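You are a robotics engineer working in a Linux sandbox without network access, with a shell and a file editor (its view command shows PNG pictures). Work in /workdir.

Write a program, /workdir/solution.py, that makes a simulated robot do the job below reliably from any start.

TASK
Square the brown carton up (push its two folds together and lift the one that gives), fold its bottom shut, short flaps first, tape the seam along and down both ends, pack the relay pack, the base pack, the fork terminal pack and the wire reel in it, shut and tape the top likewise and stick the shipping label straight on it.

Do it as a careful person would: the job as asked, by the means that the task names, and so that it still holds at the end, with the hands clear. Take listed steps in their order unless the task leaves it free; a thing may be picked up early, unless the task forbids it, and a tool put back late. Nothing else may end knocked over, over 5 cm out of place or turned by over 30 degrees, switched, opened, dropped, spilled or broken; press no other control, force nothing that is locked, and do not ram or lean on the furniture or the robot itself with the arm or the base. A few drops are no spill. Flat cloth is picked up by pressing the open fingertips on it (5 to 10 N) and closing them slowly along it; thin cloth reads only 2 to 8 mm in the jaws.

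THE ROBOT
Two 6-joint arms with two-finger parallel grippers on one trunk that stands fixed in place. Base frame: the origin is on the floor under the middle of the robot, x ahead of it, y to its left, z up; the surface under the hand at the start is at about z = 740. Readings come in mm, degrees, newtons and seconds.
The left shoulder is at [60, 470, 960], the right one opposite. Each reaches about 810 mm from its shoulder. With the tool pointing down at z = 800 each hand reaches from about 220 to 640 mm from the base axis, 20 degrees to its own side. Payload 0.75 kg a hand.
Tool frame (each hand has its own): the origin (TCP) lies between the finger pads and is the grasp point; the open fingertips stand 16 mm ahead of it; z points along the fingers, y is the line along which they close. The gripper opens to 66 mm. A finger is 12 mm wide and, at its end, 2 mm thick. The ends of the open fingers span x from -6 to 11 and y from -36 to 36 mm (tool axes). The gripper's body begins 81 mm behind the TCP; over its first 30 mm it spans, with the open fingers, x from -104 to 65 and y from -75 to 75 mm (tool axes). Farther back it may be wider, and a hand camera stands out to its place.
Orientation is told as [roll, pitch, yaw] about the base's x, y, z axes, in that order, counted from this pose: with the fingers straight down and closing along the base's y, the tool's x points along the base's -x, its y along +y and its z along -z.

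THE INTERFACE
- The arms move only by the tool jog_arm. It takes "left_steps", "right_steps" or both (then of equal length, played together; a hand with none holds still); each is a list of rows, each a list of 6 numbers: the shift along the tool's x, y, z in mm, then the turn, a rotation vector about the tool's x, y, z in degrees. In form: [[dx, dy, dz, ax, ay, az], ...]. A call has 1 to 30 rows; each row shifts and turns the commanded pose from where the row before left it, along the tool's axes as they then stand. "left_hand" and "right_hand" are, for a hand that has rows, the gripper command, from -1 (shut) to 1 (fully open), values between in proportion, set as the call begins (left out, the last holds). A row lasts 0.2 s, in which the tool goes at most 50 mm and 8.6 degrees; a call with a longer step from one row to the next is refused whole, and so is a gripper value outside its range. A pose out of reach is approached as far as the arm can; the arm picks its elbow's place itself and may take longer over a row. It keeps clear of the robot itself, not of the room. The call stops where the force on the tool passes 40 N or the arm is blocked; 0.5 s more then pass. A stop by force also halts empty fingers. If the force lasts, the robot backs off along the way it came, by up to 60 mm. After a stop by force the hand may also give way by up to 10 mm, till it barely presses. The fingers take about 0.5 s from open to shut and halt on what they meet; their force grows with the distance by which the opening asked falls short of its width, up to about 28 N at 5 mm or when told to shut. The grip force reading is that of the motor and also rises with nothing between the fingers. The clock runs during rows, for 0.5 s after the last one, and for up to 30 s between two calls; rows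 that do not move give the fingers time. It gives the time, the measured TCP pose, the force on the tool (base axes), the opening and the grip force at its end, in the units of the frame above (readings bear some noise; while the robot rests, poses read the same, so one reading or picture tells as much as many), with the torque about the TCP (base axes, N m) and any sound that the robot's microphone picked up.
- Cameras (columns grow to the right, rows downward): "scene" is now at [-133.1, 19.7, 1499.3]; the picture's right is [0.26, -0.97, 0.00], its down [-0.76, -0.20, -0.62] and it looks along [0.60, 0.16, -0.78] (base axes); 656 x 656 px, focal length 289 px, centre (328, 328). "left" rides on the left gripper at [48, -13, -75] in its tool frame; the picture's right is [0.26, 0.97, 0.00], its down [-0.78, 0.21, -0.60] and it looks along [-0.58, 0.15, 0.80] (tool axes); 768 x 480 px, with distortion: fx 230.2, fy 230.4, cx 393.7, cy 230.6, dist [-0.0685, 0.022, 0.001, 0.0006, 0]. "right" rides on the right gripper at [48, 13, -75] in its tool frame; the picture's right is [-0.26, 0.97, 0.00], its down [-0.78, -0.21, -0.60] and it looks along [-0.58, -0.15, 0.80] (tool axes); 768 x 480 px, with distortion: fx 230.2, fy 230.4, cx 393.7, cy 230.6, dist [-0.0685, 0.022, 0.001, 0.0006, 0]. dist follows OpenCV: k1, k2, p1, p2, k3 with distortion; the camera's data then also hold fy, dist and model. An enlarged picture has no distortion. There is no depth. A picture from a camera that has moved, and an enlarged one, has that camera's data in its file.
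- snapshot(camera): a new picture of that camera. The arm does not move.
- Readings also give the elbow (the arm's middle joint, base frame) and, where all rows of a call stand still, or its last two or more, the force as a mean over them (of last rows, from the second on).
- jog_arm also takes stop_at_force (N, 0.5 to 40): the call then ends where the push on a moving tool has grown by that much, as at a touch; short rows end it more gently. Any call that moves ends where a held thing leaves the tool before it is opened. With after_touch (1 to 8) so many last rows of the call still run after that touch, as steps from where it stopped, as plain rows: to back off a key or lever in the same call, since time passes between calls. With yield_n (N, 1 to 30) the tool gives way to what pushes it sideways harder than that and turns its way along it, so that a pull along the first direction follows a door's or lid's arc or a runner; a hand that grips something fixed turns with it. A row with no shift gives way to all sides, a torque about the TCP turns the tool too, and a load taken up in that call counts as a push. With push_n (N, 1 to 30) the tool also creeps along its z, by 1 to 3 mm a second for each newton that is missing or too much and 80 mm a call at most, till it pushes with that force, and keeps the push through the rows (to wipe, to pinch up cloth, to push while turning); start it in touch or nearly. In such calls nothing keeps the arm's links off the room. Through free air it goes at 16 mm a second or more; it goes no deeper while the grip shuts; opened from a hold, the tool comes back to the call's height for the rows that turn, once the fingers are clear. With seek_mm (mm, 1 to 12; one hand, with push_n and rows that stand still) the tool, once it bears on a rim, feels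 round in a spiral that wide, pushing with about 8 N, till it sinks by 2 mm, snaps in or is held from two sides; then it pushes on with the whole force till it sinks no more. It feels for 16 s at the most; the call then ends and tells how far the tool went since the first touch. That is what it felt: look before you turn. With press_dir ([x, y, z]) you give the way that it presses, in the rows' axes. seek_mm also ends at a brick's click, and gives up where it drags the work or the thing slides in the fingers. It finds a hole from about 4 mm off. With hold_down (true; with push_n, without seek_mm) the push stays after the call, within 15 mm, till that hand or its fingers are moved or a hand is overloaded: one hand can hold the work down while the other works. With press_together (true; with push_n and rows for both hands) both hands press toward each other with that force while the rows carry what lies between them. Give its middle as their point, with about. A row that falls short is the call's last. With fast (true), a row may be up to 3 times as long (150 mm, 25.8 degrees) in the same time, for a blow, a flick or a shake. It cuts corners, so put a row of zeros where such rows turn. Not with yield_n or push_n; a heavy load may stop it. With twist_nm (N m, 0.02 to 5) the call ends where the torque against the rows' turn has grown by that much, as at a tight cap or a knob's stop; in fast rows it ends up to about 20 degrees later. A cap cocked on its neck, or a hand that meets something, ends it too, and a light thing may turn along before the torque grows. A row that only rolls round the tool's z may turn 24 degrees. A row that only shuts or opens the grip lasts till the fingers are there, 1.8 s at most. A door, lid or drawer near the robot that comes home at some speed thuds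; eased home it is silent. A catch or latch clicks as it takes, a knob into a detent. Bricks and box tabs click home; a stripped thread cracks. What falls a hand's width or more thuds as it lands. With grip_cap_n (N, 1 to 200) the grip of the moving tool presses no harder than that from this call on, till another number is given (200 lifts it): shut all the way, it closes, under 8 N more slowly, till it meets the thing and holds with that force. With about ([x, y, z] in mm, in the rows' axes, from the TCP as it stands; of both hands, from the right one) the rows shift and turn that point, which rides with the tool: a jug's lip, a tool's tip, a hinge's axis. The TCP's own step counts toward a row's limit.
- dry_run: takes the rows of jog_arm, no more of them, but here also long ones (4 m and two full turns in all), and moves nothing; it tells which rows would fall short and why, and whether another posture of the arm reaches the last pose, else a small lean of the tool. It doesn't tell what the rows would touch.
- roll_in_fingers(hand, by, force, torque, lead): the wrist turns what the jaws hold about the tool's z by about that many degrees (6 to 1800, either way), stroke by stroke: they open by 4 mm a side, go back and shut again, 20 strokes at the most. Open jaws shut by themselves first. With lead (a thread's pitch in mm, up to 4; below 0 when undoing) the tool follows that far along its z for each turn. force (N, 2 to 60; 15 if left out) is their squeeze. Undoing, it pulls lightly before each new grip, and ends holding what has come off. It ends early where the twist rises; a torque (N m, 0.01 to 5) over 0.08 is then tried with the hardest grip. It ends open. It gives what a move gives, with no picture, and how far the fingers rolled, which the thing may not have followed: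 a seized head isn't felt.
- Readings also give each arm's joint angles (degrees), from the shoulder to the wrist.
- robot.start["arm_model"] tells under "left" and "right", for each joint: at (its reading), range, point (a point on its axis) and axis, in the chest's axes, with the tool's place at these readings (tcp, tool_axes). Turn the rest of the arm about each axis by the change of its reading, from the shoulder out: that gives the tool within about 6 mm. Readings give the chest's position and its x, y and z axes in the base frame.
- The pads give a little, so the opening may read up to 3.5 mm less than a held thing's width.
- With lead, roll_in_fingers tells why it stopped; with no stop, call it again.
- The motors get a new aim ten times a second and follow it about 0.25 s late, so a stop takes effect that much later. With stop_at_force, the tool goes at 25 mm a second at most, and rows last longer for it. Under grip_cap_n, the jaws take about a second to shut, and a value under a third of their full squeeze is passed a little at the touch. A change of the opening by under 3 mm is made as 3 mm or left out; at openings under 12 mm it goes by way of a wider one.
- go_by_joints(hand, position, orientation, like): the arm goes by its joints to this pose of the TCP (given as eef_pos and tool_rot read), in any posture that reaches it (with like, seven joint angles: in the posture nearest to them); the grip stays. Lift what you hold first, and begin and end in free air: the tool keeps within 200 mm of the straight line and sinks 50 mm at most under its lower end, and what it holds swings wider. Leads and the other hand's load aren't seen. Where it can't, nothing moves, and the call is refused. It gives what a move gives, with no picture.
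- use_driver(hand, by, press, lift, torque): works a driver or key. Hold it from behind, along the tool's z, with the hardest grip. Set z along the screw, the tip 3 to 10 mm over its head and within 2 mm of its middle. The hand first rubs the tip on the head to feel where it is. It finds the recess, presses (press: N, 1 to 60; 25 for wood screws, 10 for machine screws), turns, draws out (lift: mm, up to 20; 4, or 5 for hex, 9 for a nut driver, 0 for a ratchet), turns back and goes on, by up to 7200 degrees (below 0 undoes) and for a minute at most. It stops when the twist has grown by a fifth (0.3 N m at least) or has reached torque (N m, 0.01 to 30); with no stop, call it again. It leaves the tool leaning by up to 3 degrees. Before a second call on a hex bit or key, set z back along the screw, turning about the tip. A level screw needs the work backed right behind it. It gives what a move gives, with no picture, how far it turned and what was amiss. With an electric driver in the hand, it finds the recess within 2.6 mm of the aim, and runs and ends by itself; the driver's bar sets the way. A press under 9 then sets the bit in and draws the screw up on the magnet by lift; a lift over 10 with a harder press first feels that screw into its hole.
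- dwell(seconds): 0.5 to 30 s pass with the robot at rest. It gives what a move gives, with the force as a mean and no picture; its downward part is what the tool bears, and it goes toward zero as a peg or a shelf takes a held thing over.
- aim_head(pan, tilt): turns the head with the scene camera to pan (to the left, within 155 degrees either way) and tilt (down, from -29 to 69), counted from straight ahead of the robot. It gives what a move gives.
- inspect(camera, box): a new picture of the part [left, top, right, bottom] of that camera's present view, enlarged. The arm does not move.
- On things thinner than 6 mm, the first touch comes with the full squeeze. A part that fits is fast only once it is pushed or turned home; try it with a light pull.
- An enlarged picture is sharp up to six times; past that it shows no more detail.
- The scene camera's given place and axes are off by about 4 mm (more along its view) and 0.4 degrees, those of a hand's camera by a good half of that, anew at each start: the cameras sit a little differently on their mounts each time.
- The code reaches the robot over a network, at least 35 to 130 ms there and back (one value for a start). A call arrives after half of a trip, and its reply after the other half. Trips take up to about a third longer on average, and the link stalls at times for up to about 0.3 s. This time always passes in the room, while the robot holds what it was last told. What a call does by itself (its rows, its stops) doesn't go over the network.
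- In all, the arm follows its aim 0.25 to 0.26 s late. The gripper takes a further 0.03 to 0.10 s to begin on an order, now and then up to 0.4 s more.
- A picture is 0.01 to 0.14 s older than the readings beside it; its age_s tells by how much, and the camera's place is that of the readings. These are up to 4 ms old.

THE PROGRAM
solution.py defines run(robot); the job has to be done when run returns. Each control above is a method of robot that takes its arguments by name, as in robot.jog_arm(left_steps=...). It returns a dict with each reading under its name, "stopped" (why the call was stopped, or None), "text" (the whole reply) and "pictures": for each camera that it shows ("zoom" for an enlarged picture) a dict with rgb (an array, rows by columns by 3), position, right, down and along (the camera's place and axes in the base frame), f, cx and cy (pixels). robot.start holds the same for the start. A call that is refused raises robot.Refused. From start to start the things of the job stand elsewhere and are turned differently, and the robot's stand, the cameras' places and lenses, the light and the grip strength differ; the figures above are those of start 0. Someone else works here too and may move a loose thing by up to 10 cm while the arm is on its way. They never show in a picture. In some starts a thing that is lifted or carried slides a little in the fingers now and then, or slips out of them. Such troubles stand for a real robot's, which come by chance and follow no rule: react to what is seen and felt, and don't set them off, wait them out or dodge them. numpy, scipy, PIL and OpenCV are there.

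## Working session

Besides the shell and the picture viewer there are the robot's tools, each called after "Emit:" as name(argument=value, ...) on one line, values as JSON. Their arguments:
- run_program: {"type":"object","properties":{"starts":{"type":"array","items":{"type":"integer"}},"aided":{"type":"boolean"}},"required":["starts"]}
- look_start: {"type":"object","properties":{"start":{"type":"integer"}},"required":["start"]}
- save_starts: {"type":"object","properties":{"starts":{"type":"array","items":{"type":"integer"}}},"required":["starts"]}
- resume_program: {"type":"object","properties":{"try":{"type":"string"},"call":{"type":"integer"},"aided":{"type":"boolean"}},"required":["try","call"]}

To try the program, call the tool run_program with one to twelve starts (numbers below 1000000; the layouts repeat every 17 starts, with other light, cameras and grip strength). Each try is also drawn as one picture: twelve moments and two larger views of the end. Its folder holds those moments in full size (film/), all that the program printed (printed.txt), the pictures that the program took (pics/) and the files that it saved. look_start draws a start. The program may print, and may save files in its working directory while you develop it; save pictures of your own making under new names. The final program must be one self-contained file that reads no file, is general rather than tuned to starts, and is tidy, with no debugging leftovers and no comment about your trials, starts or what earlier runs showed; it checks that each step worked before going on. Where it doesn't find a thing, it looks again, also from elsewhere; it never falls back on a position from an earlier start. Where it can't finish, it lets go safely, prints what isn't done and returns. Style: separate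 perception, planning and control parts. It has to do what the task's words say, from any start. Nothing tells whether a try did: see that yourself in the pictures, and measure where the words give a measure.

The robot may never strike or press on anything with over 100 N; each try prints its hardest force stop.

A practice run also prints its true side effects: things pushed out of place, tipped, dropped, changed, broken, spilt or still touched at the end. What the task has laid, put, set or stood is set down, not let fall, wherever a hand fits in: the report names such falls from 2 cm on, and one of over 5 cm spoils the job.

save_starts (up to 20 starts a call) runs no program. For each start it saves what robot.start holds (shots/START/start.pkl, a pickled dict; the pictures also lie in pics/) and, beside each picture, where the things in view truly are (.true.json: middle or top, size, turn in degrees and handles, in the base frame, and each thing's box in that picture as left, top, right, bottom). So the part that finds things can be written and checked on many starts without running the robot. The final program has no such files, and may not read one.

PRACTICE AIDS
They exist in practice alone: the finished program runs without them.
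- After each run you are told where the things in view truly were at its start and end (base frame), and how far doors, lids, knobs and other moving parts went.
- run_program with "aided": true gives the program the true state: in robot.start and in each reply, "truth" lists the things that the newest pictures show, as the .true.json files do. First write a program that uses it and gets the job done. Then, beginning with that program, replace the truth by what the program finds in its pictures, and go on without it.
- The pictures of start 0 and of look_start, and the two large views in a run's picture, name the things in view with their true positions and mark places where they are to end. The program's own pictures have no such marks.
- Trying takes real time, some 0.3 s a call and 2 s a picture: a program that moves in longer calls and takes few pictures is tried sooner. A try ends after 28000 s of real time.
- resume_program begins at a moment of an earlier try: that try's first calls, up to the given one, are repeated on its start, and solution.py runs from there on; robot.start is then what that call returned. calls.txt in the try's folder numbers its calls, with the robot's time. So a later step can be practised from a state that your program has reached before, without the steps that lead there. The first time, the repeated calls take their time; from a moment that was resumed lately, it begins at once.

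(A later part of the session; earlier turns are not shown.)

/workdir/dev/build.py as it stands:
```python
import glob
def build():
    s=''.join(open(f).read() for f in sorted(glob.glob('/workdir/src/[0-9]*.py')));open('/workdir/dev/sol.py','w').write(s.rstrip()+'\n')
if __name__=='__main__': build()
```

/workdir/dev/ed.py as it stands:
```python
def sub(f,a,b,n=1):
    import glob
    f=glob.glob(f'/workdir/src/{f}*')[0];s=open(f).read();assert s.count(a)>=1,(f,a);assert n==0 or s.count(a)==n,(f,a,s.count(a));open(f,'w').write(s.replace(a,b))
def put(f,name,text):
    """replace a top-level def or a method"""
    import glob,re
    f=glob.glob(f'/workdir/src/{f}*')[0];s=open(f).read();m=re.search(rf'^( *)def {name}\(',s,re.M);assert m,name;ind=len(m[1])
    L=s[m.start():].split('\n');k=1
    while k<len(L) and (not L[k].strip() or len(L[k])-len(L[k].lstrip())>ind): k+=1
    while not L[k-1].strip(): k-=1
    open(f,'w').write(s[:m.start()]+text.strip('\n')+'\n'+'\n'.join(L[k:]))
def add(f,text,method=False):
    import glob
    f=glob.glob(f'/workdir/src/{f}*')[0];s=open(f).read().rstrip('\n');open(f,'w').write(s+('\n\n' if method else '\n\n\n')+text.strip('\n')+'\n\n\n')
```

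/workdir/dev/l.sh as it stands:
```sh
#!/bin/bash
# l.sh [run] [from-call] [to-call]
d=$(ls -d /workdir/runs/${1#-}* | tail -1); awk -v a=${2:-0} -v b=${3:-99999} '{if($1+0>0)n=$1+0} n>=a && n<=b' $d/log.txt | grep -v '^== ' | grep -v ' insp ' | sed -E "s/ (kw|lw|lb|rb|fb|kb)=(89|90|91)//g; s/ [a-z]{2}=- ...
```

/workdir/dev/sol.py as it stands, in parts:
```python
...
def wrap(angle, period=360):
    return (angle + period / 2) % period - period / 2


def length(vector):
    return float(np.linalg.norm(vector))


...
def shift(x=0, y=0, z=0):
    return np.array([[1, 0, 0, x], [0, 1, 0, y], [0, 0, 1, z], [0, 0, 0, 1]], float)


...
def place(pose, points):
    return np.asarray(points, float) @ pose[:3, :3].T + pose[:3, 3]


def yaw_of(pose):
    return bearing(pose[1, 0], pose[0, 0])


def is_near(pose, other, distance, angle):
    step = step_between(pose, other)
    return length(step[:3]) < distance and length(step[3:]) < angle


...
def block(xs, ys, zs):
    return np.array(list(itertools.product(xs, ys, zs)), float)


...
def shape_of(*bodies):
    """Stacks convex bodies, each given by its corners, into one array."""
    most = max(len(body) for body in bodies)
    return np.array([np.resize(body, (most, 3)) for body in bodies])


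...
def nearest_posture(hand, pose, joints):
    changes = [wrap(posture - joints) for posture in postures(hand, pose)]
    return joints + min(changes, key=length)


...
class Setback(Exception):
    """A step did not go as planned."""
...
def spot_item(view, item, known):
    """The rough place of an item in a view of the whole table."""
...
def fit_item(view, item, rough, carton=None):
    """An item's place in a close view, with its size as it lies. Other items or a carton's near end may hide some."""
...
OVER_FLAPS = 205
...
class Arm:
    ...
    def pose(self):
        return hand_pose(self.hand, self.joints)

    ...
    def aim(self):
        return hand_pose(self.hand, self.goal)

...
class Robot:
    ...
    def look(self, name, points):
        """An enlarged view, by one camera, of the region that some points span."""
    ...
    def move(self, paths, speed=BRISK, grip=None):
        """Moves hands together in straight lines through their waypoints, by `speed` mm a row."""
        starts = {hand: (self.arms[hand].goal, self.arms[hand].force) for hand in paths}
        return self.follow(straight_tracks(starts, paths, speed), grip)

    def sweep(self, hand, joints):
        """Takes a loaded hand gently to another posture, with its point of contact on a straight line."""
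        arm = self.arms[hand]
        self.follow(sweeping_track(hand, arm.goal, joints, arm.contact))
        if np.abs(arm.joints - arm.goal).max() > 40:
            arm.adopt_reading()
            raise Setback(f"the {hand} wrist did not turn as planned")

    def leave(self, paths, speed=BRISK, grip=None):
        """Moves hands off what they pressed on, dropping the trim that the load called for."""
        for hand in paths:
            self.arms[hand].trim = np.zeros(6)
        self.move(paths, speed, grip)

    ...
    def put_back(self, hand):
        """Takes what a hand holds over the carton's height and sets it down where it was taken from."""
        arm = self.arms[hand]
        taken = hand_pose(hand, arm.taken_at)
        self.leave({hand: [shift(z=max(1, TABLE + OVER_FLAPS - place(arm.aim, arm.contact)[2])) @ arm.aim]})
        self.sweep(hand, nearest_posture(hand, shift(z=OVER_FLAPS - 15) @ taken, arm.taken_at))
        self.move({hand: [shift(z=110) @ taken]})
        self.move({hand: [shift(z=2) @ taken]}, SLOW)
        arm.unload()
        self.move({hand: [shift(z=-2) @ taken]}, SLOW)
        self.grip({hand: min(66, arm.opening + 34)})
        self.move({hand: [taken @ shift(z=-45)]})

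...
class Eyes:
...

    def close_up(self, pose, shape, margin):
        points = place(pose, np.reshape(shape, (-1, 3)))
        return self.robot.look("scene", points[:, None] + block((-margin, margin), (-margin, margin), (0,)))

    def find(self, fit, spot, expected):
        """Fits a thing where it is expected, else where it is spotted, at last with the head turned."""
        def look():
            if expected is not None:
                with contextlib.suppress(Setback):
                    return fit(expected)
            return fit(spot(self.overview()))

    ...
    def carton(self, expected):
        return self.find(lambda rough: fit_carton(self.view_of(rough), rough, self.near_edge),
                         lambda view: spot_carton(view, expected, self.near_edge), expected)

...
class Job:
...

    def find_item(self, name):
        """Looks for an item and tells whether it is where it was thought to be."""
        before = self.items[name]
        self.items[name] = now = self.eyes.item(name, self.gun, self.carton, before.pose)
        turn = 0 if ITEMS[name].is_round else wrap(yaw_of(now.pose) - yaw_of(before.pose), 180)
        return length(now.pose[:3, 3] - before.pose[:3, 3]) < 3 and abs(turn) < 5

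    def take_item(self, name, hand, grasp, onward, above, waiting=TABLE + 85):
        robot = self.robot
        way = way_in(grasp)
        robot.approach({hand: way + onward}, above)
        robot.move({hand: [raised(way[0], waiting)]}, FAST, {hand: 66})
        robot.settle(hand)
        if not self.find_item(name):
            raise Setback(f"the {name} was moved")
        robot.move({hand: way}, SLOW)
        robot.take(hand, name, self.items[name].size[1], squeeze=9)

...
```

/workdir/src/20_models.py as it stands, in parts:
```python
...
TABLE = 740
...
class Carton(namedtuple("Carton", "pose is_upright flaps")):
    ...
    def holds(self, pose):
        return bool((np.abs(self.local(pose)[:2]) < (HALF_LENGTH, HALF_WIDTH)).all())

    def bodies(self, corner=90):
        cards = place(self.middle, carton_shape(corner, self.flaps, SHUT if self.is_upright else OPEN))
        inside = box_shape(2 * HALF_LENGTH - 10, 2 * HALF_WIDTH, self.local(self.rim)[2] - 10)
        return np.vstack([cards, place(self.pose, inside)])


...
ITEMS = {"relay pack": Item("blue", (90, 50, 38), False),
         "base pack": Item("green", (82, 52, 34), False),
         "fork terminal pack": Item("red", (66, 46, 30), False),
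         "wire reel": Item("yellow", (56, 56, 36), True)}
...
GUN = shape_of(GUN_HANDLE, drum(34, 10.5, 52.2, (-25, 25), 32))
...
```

```bash
cd /workdir && cat src/35_finding.py
```

```text
# ----------------------------------------------------------------------------------------------
# Perception: the things of the job
# ----------------------------------------------------------------------------------------------

Thing = namedtuple("Thing", "pose size")
Sleeve = namedtuple("Sleeve", "pose rise")
Bench = namedtuple("Bench", "near far left")
WIDE_REACHES = (50, 30, 20, 12, 8, 5)


def require(fit, what, seen=0.45, agreement=0.8):
    if fit.seen < seen or fit.agreement < agreement:
        raise Setback(f"the {what} is not seen as expected")
    return fit.values


def blobs(mask, least_area):
    contours, _ = cv2.findContours(np.uint8(mask), cv2.RETR_EXTERNAL, cv2.CHAIN_APPROX_SIMPLE)
    return [hull for hull in map(cv2.convexHull, contours) if cv2.contourArea(hull) >= least_area]


def filled(evidence):
    """Counts what a coloured rim encloses, such as a printed label, as part of the thing."""
    mask = np.zeros(evidence.shape, np.uint8)
    for hull in blobs(evidence > 0.5, 20):
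        cv2.fillConvexPoly(mask, hull, 1)
    return np.where(cv2.erode(mask, np.ones((3, 3))) > 0, np.float32(1), evidence)


def without(view, evidence, bodies):
    """The evidence with what belongs to other known bodies struck out."""
    mask = cv2.dilate(silhouette(view.pixels(bodies), evidence.shape), np.ones((9, 9)))
    return np.minimum(evidence, 1 - mask)


def find_bench(view, known):
    """The table's near and left edges, and the foot of the leaflet, which stands below its brown drawings."""
    xs, ys = np.arange(180, 420, 2), np.arange(-500, 600, 2)
    grey = sample(view.colours["grey"], view.pixels(block(xs, ys, (TABLE,))).reshape(len(xs), -1, 2))
    near = np.argmin(np.cumsum(grey[:, ys < 200].mean(1) - 0.42)[xs < 320])
    strip = grey[near + 3:near + 22, ys >= 0].mean(0)
    drawings = without(view, view.evidence("card", "orange"), known) > 0.5
    feet = [view.points(hull[:, 0], TABLE + 22) for hull in blobs(drawings, 100)]
    feet = [foot[:, 0].min() for foot in feet if foot[:, 0].min() > xs[near] + 340 and abs(foot[:, 1].mean()) < 480]
    return Bench(xs[near], min(feet, default=xs[near] + 390), 2 * np.argmax(np.cumsum(strip - 0.6)))


def spot_item(view, item, known):
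    """The rough place of an item in a view of the whole table."""
    evidence = without(view, filled(view.evidence(item.colour, hiding=())), known)
    shape = shape_of(drum(0, 0, item.size[1] / 2, (6, item.size[2])))
    score, spot = slide_to_match(view, np.maximum(evidence, -0.1), shape, (430, 50, 0), 420)
    if score < 3:
        raise Setback(f"nothing {item.colour} is in view")
    return on_table(*spot)


def items_before(view, item, rough):
    """The pixels of other items that lie no farther from the camera than this one."""
    mask, middle = np.zeros(view.rgb.shape[:2], np.uint8), place(rough, item.size[2] / 2 * Z)
    for colour in (other.colour for other in ITEMS.values() if other != item):
        for hull in blobs(view.colours[colour] > 0.5, 20):
            other = view.points(hull[:, 0], middle[2]).mean(0)
            if length(other - view.camera[:3, 3]) < length(middle - view.camera[:3, 3]) + 15:
                cv2.fillConvexPoly(mask, hull, 1)
    return mask > 0


def fit_item(view, item, rough, carton=None):
    """An item's place in a close view, with its size as it lies. Other items or a carton's near end may hide some."""
    floor = rough[2, 3] - TABLE
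    evidence = view.evidence(item.colour, hiding=() if item.is_round or carton else ("dark",))
    shown = ~items_before(view, item, rough)
    if carton:
        shown &= silhouette(view.pixels(carton.bodies()[6:8]), evidence.shape) == 0
    if item.is_round:
        ringed = evidence - cv2.blur(evidence, (45, 45)) + 2 * cv2.blur(view.colours["dark"], (45, 45)) * (evidence > 0)
        spot = best_match(view, evidence + ringed, REEL_DISC + floor * Z, [(*rough[:2, 3], 0)], 30)
        x, y, _ = require(fit_on_table(view, evidence * shown, REEL_DISC + floor * Z, spot), "reel")
        return Thing(on_table(x, y, 0, floor), item.size)
    evidence, fits = filled(evidence) * shown, {}
    spots = [spot_of(rough) + (0, 0, turn) for turn in ([0] if carton else range(0, 180, 15))]
    for size in (item.size, *(tuple(np.take(item.size, order)) for order in ((0, 2, 1), (1, 2, 0)))):
        shape = box_shape(*size) + floor * Z
        fits[size] = fit_on_table(view, evidence, shape, best_match(view, evidence, shape, spots, 40))
    size = max(fits, key=lambda size: fits[size].agreement + (0.3 if carton else 0.1) * (size == item.size))
    return Thing(on_table(*require(fits[size], f"{item.colour} pack", 0.2, 0.7), floor), size)


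def colour_share(view, colour, points):
    return float(sample(view.colours[colour], view.pixels(points)[None]).mean())


def shows_in_carton(view, item, carton):
    mouth = place(carton.rim, block(range(-60, HALF_LENGTH, 2), range(4 - HALF_WIDTH, HALF_WIDTH - 4, 2), (0,)))
    return colour_share(view, item.colour, mouth) > 0.008


def spot_feeder(view):
    behind_base = silhouette(view.pixels(shape_of(block((330, 900), (-900, 700), (TABLE,)))), view.rgb.shape[:2])
    return on_table(*best_match(view, view.colours["slate"] * behind_base - 0.25, FEEDER, [(560, 80, 0)], 220))


def label_evidence(view):
    return cv2.morphologyEx(view.evidence("white", hiding=()), cv2.MORPH_CLOSE, np.ones((7, 7)))


def fit_fed_label(view, rough):
    """The label on its feeder; its x points from the overhanging end to the other."""
    spots = [(*rough[:2, 3], yaw) for yaw in range(-40, 41, 10)]
    feeder = best_match(view, view.colours["slate"] - 0.25, FEEDER, spots, 50)
    return on_table(*require(fit_on_table(view, label_evidence(view), FED_LABEL, feeder), "label", agreement=0.7))


def spot_gun(view):
    spots = [(480, -550, yaw) for yaw in range(-180, 180, 15)]
    return on_table(*best_match(view, view.evidence("red", "orange"), GUN + GUN_HEIGHT * Z, spots, 300), GUN_HEIGHT)


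def fit_lying_gun(view, rough):
    evidence, shape = view.evidence("red", "orange"), GUN + GUN_HEIGHT * Z
    spot = best_match(view, evidence, shape, [(*rough[:2, 3], yaw_of(rough) + a) for a in (-12, 0, 12)], 30)
    return on_table(*require(fit_on_table(view, evidence, shape, spot), "tape gun", 0.3, 0.7), GUN_HEIGHT)


def fit_held_gun(view, rough):
    layer = Layer(view.evidence("red", "orange"),
                  lambda values: view.pixels(place(rough @ shift(-50) @ from_step(values) @ shift(50), GUN_WITH_TAPE)))
    fit = fit_outlines([layer], np.zeros(6), (8, 3, 10, 6, 8, 2), (120, 80, *WIDE_REACHES))
    return rough @ shift(-50) @ from_step(require(fit, "tape gun in the hand", 0.4, 0.75)) @ shift(50)


def spot_sleeve(view, near_edge):
    """The rough place of the lying carton and the rise of its short walls."""
    evidence = np.minimum(view.evidence("card", hiding=()), card_evidence(view, near_edge))
    matches = [(*slide_to_match(view, evidence, sleeve_shape(rise), (400, -120, yaw), 300), rise)
               for rise in (FLAT_RISE, 30, 60, 90) for yaw in range(-60, 61, 12)]
    _, spot, rise = max(matches, key=lambda match: match[0])
    return Sleeve(on_table(*spot), rise)


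def fit_sleeve(view, rough, near_edge):
    layer = Layer(card_evidence(view, near_edge),
                  lambda values: view.pixels(place(on_table(*values[:3]), sleeve_shape(values[3]))))
    _, spot = slide_to_match(view, layer.evidence, sleeve_shape(rough.rise), spot_of(rough.pose), 40)
    fit = fit_outlines([layer], (*spot, rough.rise), (30, 30, 20, 1 + abs(rough.rise) / 3), WIDE_REACHES)
    *spot, rise = require(fit, "lying carton", 0.3, 0.7)
    return Sleeve(on_table(*spot), rise)


def has_given(view, sleeve):
    """Whether the lifted fold has opened the carton, rather than tilted it as a whole."""
    tilt = (sleeve.rise - FLAT_RISE) * HALF_WIDTH / (HALF_WIDTH + HALF_LENGTH)
    shapes = sleeve_shape(sleeve.rise), place(shift(y=HALF_LENGTH) @ rx(-tilt) @ shift(y=-HALF_LENGTH), FLAT_CARTON)
    evidence = view.evidence("card", hiding=MAY_HIDE_CARD)
    opened, tilted = (fit_on_table(view, evidence, shape, spot_of(sleeve.pose)) for shape in shapes)
    return opened.agreement > tilted.agreement


def spot_carton(view, carton, near_edge):
    evidence = np.minimum(view.evidence("card", hiding=()), card_evidence(view, near_edge))
    shape = carton._replace(pose=np.eye(4)).bodies()
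    spots = [spot_of(carton.pose) + (0, 0, turn) for turn in range(-48, 49, 12)]
    return carton._replace(pose=on_table(*best_match(view, evidence, shape, spots, 200)))


def fit_carton(view, rough, near_edge):
    """The standing carton's place, and the angles of those flaps that show in its outline."""
    def fitted(values):
        return Carton(on_table(*values[:3]), rough.is_upright, tuple(values[4:]))

    def fit_from(guess):
        _, spot = slide_to_match(view, layer.evidence, guess._replace(pose=np.eye(4)).bodies(), spot_of(guess.pose), 30)
        spread = (20, 20, 15, 3, *(2 if angle > 70 else 15 for angle in guess.flaps))
        return fit_outlines([layer], (*spot, 90, *guess.flaps), spread, WIDE_REACHES)

    layer = Layer(card_evidence(view, near_edge), lambda values: view.pixels(fitted(values).bodies(values[3])))
    fit = fit_from(rough)
    if fit.agreement < 0.8:
        others = [fit_from(rough.with_long_flaps(*angles))
                  for angles in ((-40, -40), (0, 0), (0, 54), (54, 0), (54, 54), (90, 90))]
        fit = max([fit, *others], key=lambda other: other.agreement + 0.06 * (other is fit))
    return fitted(require(fit, "carton", 0.35, 0.7))


def tape_gaps(view, carton):
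    """The number of places on the seam and the near end that are no yellower than the card beside them."""
    def yellowness(x, ys, z):
        red, _, blue = np.median(sample(view.rgb, view.pixels(place(carton.rim, block((x,), ys, (z,))))[None])[0], 0)
        return math.log((red + 3) / (blue + 3))

    places = [(x, CARD / 2) for x in range(-102, 103, 12)] + [(-HALF_LENGTH - CARD, z) for z in (-12, -24, -36)]
    return sum(yellowness(x, range(-14, 15), z) - yellowness(x, np.r_[-55:-36, 36:55], z) < 0.2 for x, z in places)


def fit_stuck_label(view, carton):
    """The label's pose on the carton's top."""
    top = place(carton.rim, box_shape(2 * HALF_LENGTH, 2 * HALF_WIDTH, CARD / 2))
    evidence = label_evidence(view) * silhouette(view.pixels(top), view.rgb.shape[:2])
    height = top[..., 2].max() - TABLE
    spot = best_match(view, evidence, LABEL + height * Z, [spot_of(carton.pose)], 60)
    return on_table(*require(fit_on_table(view, evidence, LABEL + height * Z, spot), "stuck label", 0.4, 0.7), height)
```

```bash
cd /workdir && cat src/30_perception.py | sed -n 1,175p; cat dev/m.py dev/d.py dev/g.py
```

```text
# ----------------------------------------------------------------------------------------------
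# Perception: pictures, colours and outlines
# ----------------------------------------------------------------------------------------------

Layer = namedtuple("Layer", "evidence polygons")
Outline = namedtuple("Outline", "body first second share normals")
Fit = namedtuple("Fit", "values seen agreement")
HIDDEN = 0.15


def ramp(values, zero, one):
    return np.clip((values - zero) / (one - zero), 0, 1)


def camera_pose(picture):
    left, _, right = np.linalg.svd(np.column_stack([picture["right"], picture["down"], picture["along"]]))
    return make_pose(picture["position"], left @ right)


def sample(image, pixels, outside=0):
    return cv2.remap(image, np.float32(pixels), None, cv2.INTER_LINEAR, borderValue=outside)


class View:
    """A picture with its camera's pose. `cast` is the colour in which that camera shows the grey table."""

    def __init__(self, picture, camera, cast=None):
        self.camera = camera
        self.focal = picture["f"]
        self.centre = np.array([picture["cx"], picture["cy"]]) - 0.5
        self.rgb = np.asarray(picture["rgb"])
        self.cast = cast

    def table_colour(self):
        grid = block(range(300, 600, 10), range(-600, 260, 10), (TABLE,))
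        colours = sample(self.rgb, self.pixels(grid)[None])[0]
        paleness = colours.min(1)
        return np.median(colours[paleness >= np.percentile(paleness[paleness > 0], 70)], axis=0)

    def pixels(self, points, camera=None):
        local = place(inverse(self.camera if camera is None else camera), points)
        return local[..., :2] / np.maximum(local[..., 2:], 5) * self.focal + self.centre

    def rays(self, pixels):
        slants = (np.asarray(pixels, float) - self.centre) / self.focal
        return np.concatenate([slants, np.ones_like(slants[..., :1])], -1) @ self.camera[:3, :3].T

    def points(self, pixels, height):
        """Where the rays through pixels meet a level plane."""
        rays = self.rays(pixels)
        return self.camera[:3, 3] + rays * (height - self.camera[2, 3]) / rays[..., 2:]

    def colours(self):
        """For each colour, how surely each pixel has it, from 0 to 1."""
        cast = self.table_colour() if self.cast is None else self.cast
        red, green, blue = np.moveaxis(np.float32((cv2.GaussianBlur(self.rgb, (0, 0), 0.8) + 3.0) / cast), -1, 0)
        light = np.maximum.reduce([red, green, blue])
        warm, cold = np.log(red / green), np.log(blue / green)
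        vivid = np.log(light / np.minimum.reduce([red, green, blue]))
        sheen = 0.11 * ramp(light, 0.7, 1)
        return {
            "card": (ramp(warm - cold + sheen, 0.2, 0.36) * ramp(warm, 0.02, 0.08) * ramp(warm, 0.6, 0.5)
                     * ramp(cold, -0.05, -0.11) * ramp(cold, -1.0, -0.8) * ramp(light, 1.5, 1.3)),
            "red": ramp(warm + 0.6 * cold, 0.22, 0.42) * ramp(warm, 0.2, 0.4),
            "orange": ramp(warm - cold, 0.6, 0.8) * ramp(warm, 0.25, 0.32),
            "yellow": ramp(cold, -0.5, -0.9) * ramp(warm, 0.42, 0.34) * ramp(warm, -0.1, 0),
            "green": ramp(warm, -0.12, -0.3) * ramp(cold, 0, -0.12),
            "blue": ramp(cold - warm, 0.3, 0.55) * ramp(cold, 0.1, 0.2),
            "white": ramp(light, 0.55, 0.85) * ramp(vivid, 0.34, 0.2),
            "dark": ramp(light, 0.5, 0.36) * ramp(vivid, 0.7, 0.5),
            "slate": ramp(light, 0.68, 0.55) * ramp(cold - warm, -0.02, 0.05) * ramp(vivid, 0.5, 0.35),
            "grey": ramp(light, 0.4, 0.5) * ramp(light, 1.45, 1.3) * ramp(vivid, 0.18, 0.12),
        }

    def evidence(self, *wanted, hiding=("dark",)):
        """1 where a pixel has a wanted colour, about 0 where it has one that may hide them, else -1."""
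        shown = np.maximum.reduce([self.colours[name] for name in wanted])
        hidden = np.maximum.reduce([shown * 0] + [self.colours[name] for name in hiding])
        return shown + (1 - shown) * ((1 + HIDDEN) * hidden - 1)


def card_evidence(view, near_edge):
    """The floor before the table is as brown as card, so it tells nothing."""
    evidence = view.evidence("card", "orange", hiding=MAY_HIDE_CARD)
    rays = view.rays(np.indices(evidence.shape[::-1]).T)
    is_floor = rays @ np.cross(Y, (near_edge, 0, TABLE) - view.camera[:3, 3]) > 0
    return np.where(is_floor, np.float32(HIDDEN), evidence)


def silhouette(polygons, size):
    mask = np.zeros(size, np.float32)
    for corners in np.clip(polygons, -20000, 20000):
        cv2.fillConvexPoly(mask, cv2.convexHull(np.int32(corners * 16)), 1, shift=4)
    return mask


def outline_points(outline, polygons):
    first, second = polygons[outline.body, outline.first], polygons[outline.body, outline.second]
    return first + (second - first) * outline.share[:, None]


def trace(polygons, size, spacing=6):
    """Points along the joint outline of projected convex bodies, as places on their edges."""
    rows = []
    for body, corners in enumerate(polygons):
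        hull = cv2.convexHull(np.float32(corners), returnPoints=False).ravel()
        for first, second in zip(hull, np.roll(hull, -1)):
            edge = corners[second] - corners[first]
            count = min(150, int(length(edge) / spacing + 0.6))
            rows += [(body, first, second, (k + 0.5) / count, *(edge[::-1] * (1, -1) / length(edge)))
                     for k in range(count)]
    rows = np.reshape(rows or [(0, 0, 0, 0, 1, 0)], (-1, 6))
    outline = Outline(*rows[:, :3].T.astype(int), rows[:, 3], rows[:, 4:])
    beyond = outline_points(outline, polygons) + outline.normals * np.reshape((2.5, 7), (2, 1, 1))
    free = sample(silhouette(polygons, size), beyond, outside=1).max(0) < 0.5
    return Outline(*(part[free] for part in outline))


def profiles(evidence, outline, points, reach):
    """The evidence along each normal of an outline, from inside to outside."""
    if not len(points):
        return np.zeros((0, 2 * reach + 1))
    return sample(evidence, points[:, None] + outline.normals[:, None] * np.arange(-reach, reach + 1)[:, None])


def find_edges(evidence, outline, points, reach):
    """How far out from each outline point the thing's edge is seen, and whether it is seen at all."""
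    wide = 8
    sums = np.pad(np.cumsum(profiles(evidence, outline, points, reach + wide), 1), ((0, 0), (1, 0)))
    middle = np.arange(wide, sums.shape[1] - wide)
    steps = [(2 * sums[:, middle] - sums[:, middle - width] - sums[:, middle + width]) / width for width in (wide, 3)]
    offsets = middle - reach - wide - 0.5
    score = steps[0] + steps[1] - 0.5 * np.abs(offsets) / (reach + 5)
    rows, best = np.arange(len(points)), np.clip(score.argmax(1), 1, len(middle) - 2)
    before, peak, after = (score[rows, best + k] for k in (-1, 0, 1))
    fraction = np.clip((after - before) / np.maximum(4 * peak - 2 * before - 2 * after, 1e-3), -0.5, 0.5)
    return offsets[best] + fraction, steps[0][rows, best] > 1.35


def judge(layers, values):
    """The share of the outlines that the pictures confirm, of all and of those that they show."""
    confirmed = refuted = total = 0
    for evidence, polygons in layers:
        outline = trace(polygons(values), evidence.shape)
        across = profiles(evidence, outline, outline_points(outline, polygons(values)), 6)
        inner, outer = across[:, :3].mean(1), across[:, -3:].mean(1)
        confirmed += np.sum((inner > 0.4) & (outer < -0.4))
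        refuted += np.sum((inner < -0.4) | (outer > 0.5))
        total += len(inner)
    return Fit(values, confirmed / max(total, 1), confirmed / max(confirmed + refuted, 1))


def fit_outlines(layers, guess, spread, reaches=(40, 25, 15, 8, 5, 5), noise=4.0):
    """Adjusts values, each held near its guess by its spread, until the outlines lie on the edges seen."""
    guess, spread = np.asarray(guess, float), np.asarray(spread, float)
    scaled = np.zeros(len(guess))
    for reach in reaches:
        values = guess + scaled * spread
        slopes, gaps = [], []
        for evidence, polygons in layers:
            outline = trace(polygons(values), evidence.shape)
            points = outline_points(outline, polygons(values))
            offsets, seen = find_edges(evidence, outline, points, reach)
            moves = [outline_points(outline, polygons(values + nudge)) - points for nudge in np.diag(spread / 100)]
            slopes.append((np.array(moves) * outline.normals).sum(2).T[seen] * 100)
            gaps.append(offsets[seen])
        slopes, gaps = np.vstack(slopes), np.concatenate(gaps)
        change = np.zeros(len(guess))
        for tolerance in reach / np.array([1, 2, 3, 4, 4]):
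            weights = 1 / (1 + ((gaps - slopes @ change) / tolerance) ** 2) / noise ** 2
            change = np.linalg.solve(slopes.T * weights @ slopes + np.eye(len(guess)),
                                     slopes.T * weights @ gaps - scaled)
        scaled += change
    return judge(layers, guess + scaled * spread)
import sys,glob,os
from PIL import Image,ImageDraw
# usage: m.py run cols width pattern...
run=sorted(glob.glob(f'/workdir/runs/{sys.argv[1]}*'))[-1] if sys.argv[1]!='-' else sorted(glob.glob('/workdir/runs/*'))[-1]
cols=int(sys.argv[2]);w=int(sys.argv[3])
fs=[f for p in sys.argv[4:] for f in sorted(glob.glob(f'{run}/{p}.png'))]
ims=[Image.open(f).convert('RGB') for f in fs];ims=[i.resize((w,int(i.height*w/i.width)),Image.LANCZOS) for i in ims]
rows=[ims[i:i+cols] for i in range(0,len(ims),cols)];H=[max(i.height for i in r) for r in rows]
W=Image.new('RGB',(cols*w,sum(H)));d=ImageDraw.Draw(W)
for k,(f,i) in enumerate(zip(fs,ims)):
    xy=((k%cols)*w,sum(H[:k//cols]));W.paste(i,xy);d.text((xy[0]+3,xy[1]+2),os.path.basename(f)[:-4],fill=(255,255,0),stroke_width=1,stroke_fill=(0,0,0))
W.save('/workdir/v/a.png');print(run,W.size)
import sys,pickle,glob;sys.path.insert(0,'/workdir/dev')
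import build;build.build()
from sol import *
import sol
from PIL import Image,ImageDraw
np.set_printoptions(precision=2,suppress=True,linewidth=170)
def loadD(pat='06[02]*'): return {f.split('/')[-2]:pickle.load(open(f,'rb')) for f in sorted(glob.glob(f'/workdir/runs/{pat}/D.pkl'))}
def mont(ims,cols,w,out='/workdir/v/a.png'):
    ims=[Image.fromarray(np.clip(i,0,255).astype(np.uint8)).convert('RGB') for i in ims];ims=[i.resize((w,int(i.height*w/i.width)),Image.LANCZOS) for i in ims]
    rows=[ims[i:i+cols] for i in range(0,len(ims),cols)];H=[max(i.height for i in r) for r in rows]
    W=Image.new('RGB',(cols*w,sum(H)))
    for k,i in enumerate(ims): W.paste(i,((k%cols)*w,sum(H[:k//cols])))
    W.save(out)
import os,json
if os.path.exists('/workdir/v/a.png'): os.remove('/workdir/v/a.png')
def shot_truth(s):
    T={}
    for f in glob.glob(f'/workdir/shots/{s}/pics/*.true.json'):
        tr=json.load(open(f));T.update({t['name']:t for t in (tr if isinstance(tr,list) else tr['things'])})
    return T
def true_flat(T):
    t=T['brown carton inside'];return on_table(*t['top'][:2],t['yaw']+90)@shift(44.5)
def overlay(view,polys,col=(0,255,0),im=None):
    im=np.ascontiguousarray(view.rgb).copy() if im is None else im
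    o=trace(polys,im.shape[:2],4)
    for p in outline_points(o,polys): cv2.circle(im,(int(p[0]*16),int(p[1]*16)),10,col,-1,cv2.LINE_AA,4)
    return im
def ev_im(e): return np.repeat(((e+1)*127)[...,None],3,2)
def fixcast(D,name=None):
    c=D['wide'].table_colour()
    for k,v in D.items():
        if isinstance(v,View): v.cast=c
    for h in SIDE:
        c=np.median([v.table_colour() for q,v in D[h]],0)
        for q,v in D[h]: v.cast=c
def loadv(run,n):
    f=glob.glob(f'/workdir/runs/{run}*/v/{n:04d}.pkl')[0];p,cam,cast,T,J=pickle.load(open(f,'rb'));p['rgb']=np.array(Image.open(f[:-3]+'png'));return View(p,cam,cast),T,J
from d import *
def job_at(run,n):
    ks=sorted(int(f.split('ck_')[1][:-4]) for f in glob.glob(f'/workdir/runs/{run}/ck_*.pkl'));k=max(x for x in ks if x<=n)
    return pickle.load(open(f'/workdir/runs/{run}/ck_{k}.pkl','rb'))[0]
```

```bash
cd /workdir && bash dev/l.sh 102_start108 118 152; ls runs/102_start108/v | tail -40 | tr '\n' ' '
```

```text
   fit reel [ 345.1 -127.7   -1.4] 1.00 1.00
120 t222 jog_ take_item:1902  l[ 334 -120   91] o66 C[ 497 -224  742] y-120 t0
121 t223 jog_ take_item:1903  l[ 332 -123   90] o66 C[ 497 -224  742] y-120 t0
122 t224 jog_ take_item:1903  l[ 331 -119   84] o66 C[ 497 -224  742] y-120 t0
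123 t225 jog_ take_item:1903  l[ 332 -122   90] o66 C[ 497 -224  742] y-120 t0
124 t227 jog_ take_item:1903  l[ 331 -120   85] o66 C[ 497 -224  742] y-120 t0
   fit reel [ 319.1 -124.6    0.3] 0.35 0.38
127 t229 aim_ find_item:1894  C[ 497 -224  742] y-120 t0
128 t229 snap find_item:1894  C[ 497 -224  742] y-120 t0 taken
   fit reel [ 318.  -122.8   -2.9] 0.35 0.38
131 t231 aim_ find_item:1894  C[ 497 -224  742] y-120 t0
132 t231 snap find_item:1894  C[ 497 -224  742] y-120 t0 taken
SETBACK nothing yellow is in view
133 t232 jog_ back_off:1853  l[ 332 -120   86] o66 C[ 497 -224  742] y-120 t0
134 t236 jog_ back_off:1853  l[ 321 -115  283] o66 C[ 497 -224  742] y-120 t0
   fit reel [ 344.9 -127.8   -0.5] 1.00 1.00
139 t249 jog_ take_item:1902  l[ 331 -120   88] o66 C[ 497 -224  742] y-120 t0
140 t251 jog_ take_item:1903  l[ 333 -122   90] o66 C[ 497 -224  742] y-120 t0
141 t252 jog_ take_item:1903  l[ 334 -120   86] o66 C[ 497 -224  742] y-120 t0
142 t253 jog_ take_item:1903  l[ 334 -121   90] o66 C[ 497 -224  742] y-120 t0
143 t254 jog_ take_item:1903  l[ 331 -118   82] o66 C[ 497 -224  742] y-120 t0
   fit reel [ 318.8 -124.    -1.1] 0.31 0.35
146 t256 aim_ find_item:1894  C[ 497 -224  742] y-120 t0
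147 t256 snap find_item:1894  C[ 497 -224  742] y-120 t0 taken
   fit reel [ 318.5 -123.6   -4.2] 0.32 0.37
150 t259 aim_ find_item:1894  C[ 497 -224  742] y-120 t0
151 t259 snap find_item:1894  C[ 497 -224  742] y-120 t0 taken
SETBACK nothing yellow is in view
152 t260 jog_ back_off:1853  l[ 332 -118   83] o66 C[ 497 -224  742] y-120 t0
0167.pkl 0167.png 0174.pkl 0174.png 0180.pkl 0180.png 0181.pkl 0181.png 0184.pkl 0184.png 0185.pkl 0185.png 0186.pkl 0186.png 0193.pkl 0193.png 0196.pkl 0196.png 0197.pkl 0197.png 0200.pkl 0200.png 0201.pkl 0201.png 0202.pkl 0202.png 0209.pkl 0209.png 0213.pkl 0213.png 0214.pkl 0214.png 0215.pkl 0215.png 0218.pkl 0218.png 0219.pkl 0219.png 0220.pkl 0220.png 
```

```bash
cd /workdir && python3 dev/m.py 102_start108 3 400 'v/0117' 'v/0125' 'v/0129'; cat src/42_room.py
```

```text
/workdir/runs/102_start108 (1200, 400)
# ----------------------------------------------------------------------------------------------
# Planning: room on the table
# ----------------------------------------------------------------------------------------------

def fixtures(bench, label, gun):
    """Boxes around what has to stay where it is."""
    gun = gun @ shift(z=-GUN_HEIGHT)
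    return [Thing(label @ shift(26), (118, 120, FEEDER_HEIGHT)), Thing(label, (LABEL_LENGTH, LABEL_WIDTH, FEEDER_HEIGHT)),
            Thing(gun @ shift(34, 10), (96, 104, 58)), Thing(gun @ shift(0, -33), (308, 58, 54)),
            Thing(on_table(bench.far + 50, 0, 0), (100, 900, 320)), Thing(on_table(22, 0, 0, 45), (300, 1200, 48))]


def gaps(points, things):
    """The distance from each point to the nearest thing, below 0 inside one."""
    nearest = np.full(np.shape(points)[:-1], 1000.0)
    for pose, size in things:
        beyond = np.abs(place(inverse(pose), points) - size[2] / 2 * Z) - np.divide(size, 2)
        nearest = np.minimum(nearest, np.linalg.norm(np.maximum(beyond, 0), axis=-1) + np.minimum(beyond.max(-1), 0))
    return nearest


def lattice(*spans, spacing=22):
    return block(*(np.linspace(low, high, math.ceil(abs(high - low) / spacing) + 1) for low, high in spans))


def box_cloud(size):
    return lattice((-size[0] / 2, size[0] / 2), (-size[1] / 2, size[1] / 2), (0, size[2]))


@functools.cache
def hand_cloud(opening):
    fingers = [block((-6 - 0.18 * back, 11 + 0.14 * back), (-1, 1), (-back,)) * (1, opening / 2 + 3 + 0.4 * back, 1)
               for back in range(0, 97, 16)]
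    return np.vstack([*fingers, lattice((-25, 25), (-75, 75), (-97, -97), spacing=50), HAND_BODY[4:],
                      block((-78, -52, 45), (-22, 22), (-103,))])


def poses_along(path, spacing=25):
    path = list(map(pose_of, path))
    return path[:1] + [blend(start, end, share) for start, end in itertools.pairwise(path)
                       for share in np.linspace(0, 1, rows_needed(start, end, spacing, 15) + 1)[1:]]


def clearance(poses, cloud, things):
    return gaps(np.array([place(pose, cloud) for pose in poses]), things).min()


def item_hold(thing, spin, lean, tilt=0):
    """A hand's pose on an item, in the item's frame: leaned about the line of closing, and tilted across it."""
    height = max(thing.size[2] - 4, 24 + 33 * sin(abs(tilt)) / 2)
    return shift(z=height) @ rz(spin) @ rx(tilt) @ ry(180 + lean) @ TIPS_FROM_TCP


def way_in(pose):
    return [shift(z=15) @ pose @ shift(z=-45), pose @ shift(z=-30), pose]


def item_grasps(hand, thing, obstacles, leans=(0, -15, 15, -30, 30, -45, 45), tilts=(0, -10, 10, -20, 20)):
    """The ways for a hand to take an item, as (cost, spin, lean, tilt), the best first."""
    spins = range(0, 360, 30 if thing.size[0] == thing.size[1] else 180)
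    options = []
    for spin, lean, tilt in itertools.product(spins, leans, tilts):
        pose = thing.pose @ item_hold(thing, spin, lean, tilt)
        if spare_reach(hand, shift(z=10) @ pose) > 0 and max(map(joint_margin, postures(hand, pose))) > 12:
            room = min(clearance(way_in(pose), hand_cloud(66), obstacles), lowest_point(pose) - TABLE + 6)
            options.append((abs(lean) / 15 + abs(tilt) / 5 + max(0, 7 - room), spin, lean, tilt))
    return sorted(option for option in options if option[0] < 14)


def aside_merit(x, inner_edge):
    return np.minimum(inner_edge, 290) - 0.04 * x - 2 * np.maximum(0, x - 590)


def places_aside(thing, bench, obstacles):
    """Free places for an item, with room for the fingers, as (merit, pose), the farthest out of the way first."""
    cloud = np.vstack([box_cloud(thing.size), block((-12, 12), (-44, 44), (25,))])
    grid = block(np.arange(bench.near + 36, 600, 6), np.arange(bench.left - 38, -60, -4), (0,))
    options = []
    for yaw in (0, 90):
        half = np.abs(place(rz(yaw), np.divide(thing.size, 2)))
        spots = grid[(grid[:, 0] - half[0] > bench.near + 14) & (grid[:, 1] + half[1] < bench.left - 12)]
        spots = spots[gaps(spots[:, None] + place(on_table(0, 0, yaw), cloud), obstacles).min(1) > 12]
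        options += [(aside_merit(x, y - half[1]) - yaw / 9 - y / 100, x, y, yaw) for x, y, _ in spots]
    return [(merit, on_table(*spot)) for merit, *spot in sorted(options, reverse=True)]


def carrying_way(thing, goal, obstacles):
    """The lowest way for an item to another place that clears what stands between."""
    for height in (18, 58, 95):
        way = [shift(z=height) @ thing.pose, shift(z=height) @ goal]
        if clearance(poses_along(way), box_cloud(np.add(thing.size, (0, 30, 0))), obstacles) > 12:
            break
    return way + [shift(z=8) @ goal, goal]


def sliding_path(hand, thing, hold, obstacles):
    """An item that is held askew would slip if it were lifted, so it is first slid into easier reach."""
    cloud = box_cloud(np.add(thing.size, (0, 30, 0)))
    room = min(8, clearance([thing.pose], cloud, obstacles) - 1)
    goals = [shift(*offset) @ thing.pose for offset in block(range(-60, 1, 10), range(-60, 61, 10), (0,))]
    goals = [goal for goal in goals if clearance(poses_along([thing.pose, goal]), cloud, obstacles) > room]
    goal = max(goals, key=lambda goal: spare_reach(hand, goal @ hold))
    return [blend(thing.pose, goal, share) @ hold for share in (0, 0.5, 1)]


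def plan_setting_aside(thing, bench, others, fixed):
    """The hand, grasp and way that get an item further out of the carton's way, or None if it is well placed."""
    obstacles = others + fixed
    finger_room = [Thing(other.pose, (20, 76, 30)) for other in others]
    needed = aside_merit(thing.pose[0, 3], place(thing.pose, box_cloud(thing.size))[:, 1].min()) + 16
    places = [(merit, goal @ rz(turn)) for merit, goal in places_aside(thing, bench, obstacles + finger_room)
              if merit > needed for turn in (0, 180)]
    if not places:
        return None
    grasps = sorted((cost + 2.5 * (hand == "right"), hand, *angles)
                    for hand in SIDE for cost, *angles in item_grasps(hand, thing, obstacles)[:6])
    if grasps and abs(grasps[0][-1]) > 10:
        hand, hold = grasps[0][1], item_hold(thing, *grasps[0][2:])
        return hand, thing.pose @ hold, sliding_path(hand, thing, hold, obstacles)
    plans = []
    for cost, hand, spin, lean, tilt in grasps:
        grasp, hold = thing.pose @ item_hold(thing, spin, lean, tilt), item_hold(thing, spin // 180 * 180, lean)
        held = Thing(thing.pose @ rz(spin % 180), thing.size)
        goals = (option for option in places if hand == grasps[0][1] and spare_reach(hand, option[1] @ hold) > 12)
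        for merit, goal in itertools.islice(goals, 4):
            path = [pose @ hold for pose in carrying_way(held, goal, obstacles)]
            if path_margin(hand, best_posture(hand, [grasp, *path]), [grasp, *path]) > 10:
                tight = max(0, 10 - clearance(poses_along(path), hand_cloud(66), fixed))
                turn = length(step_between(grasp, path[-1])[3:])
                plans.append((merit - 5 * cost - tight - turn / 60, hand, grasp, path))
    if not plans and needed < 160:
        raise Setback("no hand can take an item out of the way")
    return max(plans, key=lambda plan: plan[0])[1:] if plans else None


def dragging_way(start, goal, obstacles):
    """The flat carton's way to its place, by the detour that keeps it clearest of other things."""
    cloud = lattice((-127, 127), (-261, 111), (8, 8))
    first, last = (np.r_[pose[:2, 3], yaw_of(pose)] for pose in (start, goal))
    ways = [[start, on_table(*(first + (last - first) * shares)), goal]
            for shares in itertools.product((0.5, 1, 0), (0.5, 0.2, 0.8), (0.5, 1, 0))]
    return max(ways, key=lambda way: sum(min(0, clearance([pose], cloud, obstacles) - 15) for pose in poses_along(way)))
```

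View /workdir/v/a.png

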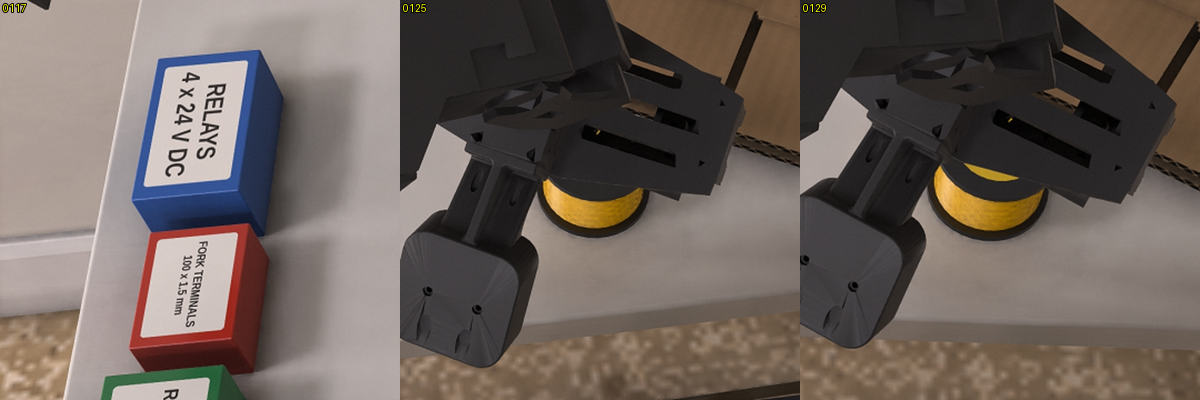

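```bash
cd /workdir && cat src/46_tape.py; grep -n "GUN" src/20_models.py; cat > /tmp/e.py <<'E'
import sys;sys.path.insert(0,'/workdir/dev')
from ed import *
put('55','close_up','''
    def close_up(self, pose, shape, margin, camera="scene"):
        points = place(pose, np.reshape(shape, (-1, 3)))
        return self.robot.look(camera, points[:, None] + block((-margin, margin), (-margin, margin), (0,)))
''')
put('55','item','''
    def item_near(self, name, carton, pose, camera="scene"):
        around = carton if carton and carton.holds(pose) else None
        return fit_item(self.close_up(pose, 20 * Z, 85, camera), ITEMS[name], pose, around)

    def item(self, name, gun, carton=None, expected=None):
        known = shape_of(*place(gun, GUN), *(carton.bodies() if carton else ()))
        return self.find(functools.partial(self.item_near, name, carton),
                         lambda view: spot_item(view, ITEMS[name], known), expected)

    def is_item_at(self, name, carton, pose, hand):
        """A hand over an item may hide it from the scene camera, but then sees it with its own."""
        for camera, slack in (("scene", 3), (hand, 6)):
            with contextlib.suppress(Setback):
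                if is_same_place(ITEMS[name], self.item_near(name, carton, pose, camera).pose, pose, slack):
                    return True
        return False
''')
sub('35','''def colour_share(''','''def is_same_place(item, pose, other, slack):
    turn = 0 if item.is_round else wrap(yaw_of(pose) - yaw_of(other), 180)
    return length(pose[:3, 3] - other[:3, 3]) < slack and abs(turn) < slack + 2


def colour_share(''')
put('60','find_item','''
    def find_item(self, name):
        """Looks for an item and tells whether it is where it was thought to be."""
        before = self.items[name].pose
        self.items[name] = self.eyes.item(name, self.gun, self.carton, before)
        return is_same_place(ITEMS[name], self.items[name].pose, before, 3)
''')
sub('60','''        if not self.find_item(name):
            raise Setback(f"the {name} was moved")''','''        if not self.eyes.is_item_at(name, self.carton, self.items[name].pose, hand):
            raise Setback(f"the {name} was moved")''')
sub('50','''        self.leave({hand: [shift(z=max(1, TABLE + OVER_FLAPS - place(arm.aim, arm.contact)[2])) @ arm.aim]})
        self.sweep(hand, nearest_posture(hand, shift(z=OVER_FLAPS - 15) @ taken, arm.taken_at))
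        self.move({hand: [shift(z=110) @ taken]})
''','''        if not is_near(arm.aim, shift(z=arm.aim[2, 3] - taken[2, 3]) @ taken, 10, 10):
            self.leave({hand: [shift(z=max(1, TABLE + OVER_FLAPS - place(arm.aim, arm.contact)[2])) @ arm.aim]})
            self.sweep(hand, nearest_posture(hand, shift(z=OVER_FLAPS - 15) @ taken, arm.taken_at))
            self.move({hand: [shift(z=110) @ taken]})
''')
E
python3 /tmp/e.py; cd dev; cat > /tmp/t.py <<'E'
import sys;sys.path.insert(0,'/workdir/dev')
from d import *
import re
out=[]
for f in sorted(glob.glob('/workdir/runs/10[12]*/log.txt')):
    L=open(f).read().split('\n')
    for i,l in enumerate(L):
        if 'gun in the hand' in l:
            n=int(L[i-1].split()[0]);print(f.split('/')[-2],n,l[28:])
E
python3 /tmp/t.py | awk '{print $1,$2,$(NF-1),$NF}' | tr '\n' ';'
```

```text
# ----------------------------------------------------------------------------------------------
# Planning: the tape gun
# ----------------------------------------------------------------------------------------------

GUN_WIDTH, GUN_WEIGHT, ROLLER_FORCE = 21, 4.2, 3.8
GUN_CREEP = 13  # It is set down head first and slides forward as it levels out.
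GUN_CLOUD = np.vstack([GUN_WITH_TAPE[:, ::3].reshape(-1, 3),
                       *(np.linspace((75, 35, z), (150, -42, z), 7) for z in (-24, 0, 24))])
Stroke = namedtuple("Stroke", "coming rolling going give")


def on_gun_handle(lean):
    return shift(-49, -16, -8) @ ry(180 - lean) @ TIPS_FROM_TCP


GUN_TAKEN, GUN_HANGING = on_gun_handle(8), on_gun_handle(35)


def rolling_gun(rim, x, up, trail, y=0):
    """The gun upright with its roller at a place along the seam, and its handle leaned toward the near end."""
    return rim @ shift(x, y, up) @ ry(-trail) @ pointing((0, 0, 0), -Y, -Z) @ shift(*-ROLLER)


def gun_beside(carton):
    return rolling_gun(carton.pose, -10, 200, 0, -190)


def showing_gun(roller, camera):
    """The gun upright and edge-on to the camera, so that its side plate does not hide the tape."""
    ahead, left, _ = roller - camera[:3, 3]
    return rolling_gun(shift(*roller) @ rz(math.degrees(math.atan2(left, ahead)) + 3), 0, 0, 0)


def tape_strokes(rim, hold, aside=0, stray=0):
    """The roller goes up the far wall, along the seam in two stretches, and down the near wall.

    The gun gives by turning in the fingers, which on the top takes its roller ahead as well as up.
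    The push on the far wall makes the roller stray to the left, and it swings back on its way to the near wall.
    """
    end, top, ahead = HALF_LENGTH + CARD + ROLLER_RADIUS, CARD / 2 + ROLLER_RADIUS, rim[:3, 0]
    on_top = 58, -(ROLLER_FORCE + 0.6) * Z, -Z - 0.85 * ahead

    def hand(x, up, trail):
        left = np.interp(x, (-end, -HALF_LENGTH, 58, 95, end - 4), (2.5 - 0.1 * stray, 1.5 - 0.55 * stray,
                                                                   0.5 - 0.8 * stray, -1 - 0.8 * stray, -4))
        return rolling_gun(rim, x, up, trail, left + aside) @ hold

    def stroke(trail, push, give, *parts):
        coming, rolling, going = ([hand(x, up, trail) for x, up in part] for part in parts)
        return Stroke(coming, [Press(pose, push) for pose in rolling], going, give)

    return {"far end": stroke(0, -ROLLER_FORCE * ahead, -ahead, [(end + 14, 45), (end + 14, -44)],
                              [(end - 4, -43), (end - 4, -5)], [(end + 8, -4), (end + 5, 36)]),
            "first stretch": stroke(*on_top, [(98, 40)], [(96, top - 6), (60, top - 6)], []),
            "second stretch": stroke(*on_top, [], [(58, top - 12), (-HALF_LENGTH, top - 12)], []),
            "near end": stroke(68, ROLLER_FORCE * ahead, ahead, [(-end - 16, 20), (-end - 16, -16)],
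                               [(-end, -18), (-end, -44)], [(-end - 14, -36), (-end - 10, 50)])}


def steadying_path(rim):
    """The left hand leaves the seam and presses beside it, so that the roller does not shift the carton."""
    over = [on_long_flap(rim @ shift(x), "left", 90, radius, off, slope)
            for x, radius, off, slope in ((-52, 85, 30, 22), (-5, 25, 30, 30), (-5, 25, 11, 30))]
    return [*over[:-1], Press(over[-1], -10 * Z)]


109:GUN_HEIGHT = 29
110:GUN_HANDLE = np.vstack([block((-154.5, -26), (-23, -8), (-13, 13)), block((-151, -29), (-26.5, -4.5), (-13, 13)),
112:GUN = shape_of(GUN_HANDLE, drum(34, 10.5, 52.2, (-25, 25), 32))
114:GUN_WITH_TAPE = shape_of(*GUN, np.vstack([drum(*ROLLER[:2], ROLLER_RADIUS, (-24, 24), 12), block((75,), (35,), (-24, 24))]))
101_start102 231 0.59 0.89;101_start102 243 0.70 0.91;101_start102 456 0.55 0.84;101_start102 469 0.62 0.84;101_start113 266 0.72 0.88;101_start113 278 0.58 0.78;101_start114 279 0.66 0.88;101_start114 290 0.68 0.88;101_start114 505 0.66 0.90;101_start114 516 0.64 0.84;101_start116 261 0.76 0.90;101_start116 294 0.73 0.90;101_start116 306 0.71 0.88;101_start116 501 0.72 0.90;101_start116 512 0.66 0.87;101_start118 266 0.58 0.89;101_start118 299 0.56 0.88;101_start118 311 0.72 0.88;101_start118 355 0.57 0.88;101_start118 367 0.70 0.88;101_start118 584 0.58 0.88;101_start118 595 0.55 0.78;101_start118 637 0.59 0.85;101_start118 650 0.67 0.85;101_start118 695 0.62 0.87;101_start118 709 0.69 0.87;101_start118 757 0.56 0.87;101_start118 768 0.69 0.88;101_start118 814 0.56 0.87;101_start118 826 0.65 0.87;101_start118 873 0.57 0.87;101_start118 884 0.68 0.89;101_start120 273 0.58 0.88;101_start120 285 0.68 0.85;101_start120 482 0.58 0.88;101_start120 495 0.71 0.88;102_start104 253 0.54 0.88;102_start104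 265 0.70 0.91;102_start104 456 0.54 0.88;102_start104 468 0.63 0.84;102_start105 369 0.48 0.69;Traceback (most recent call last):
  File "/tmp/t.py", line 9, in <module>
    n=int(L[i-1].split()[0]);print(f.split('/')[-2],n,l[28:])
ValueError: invalid literal for int() with base 10: 'fit'
```

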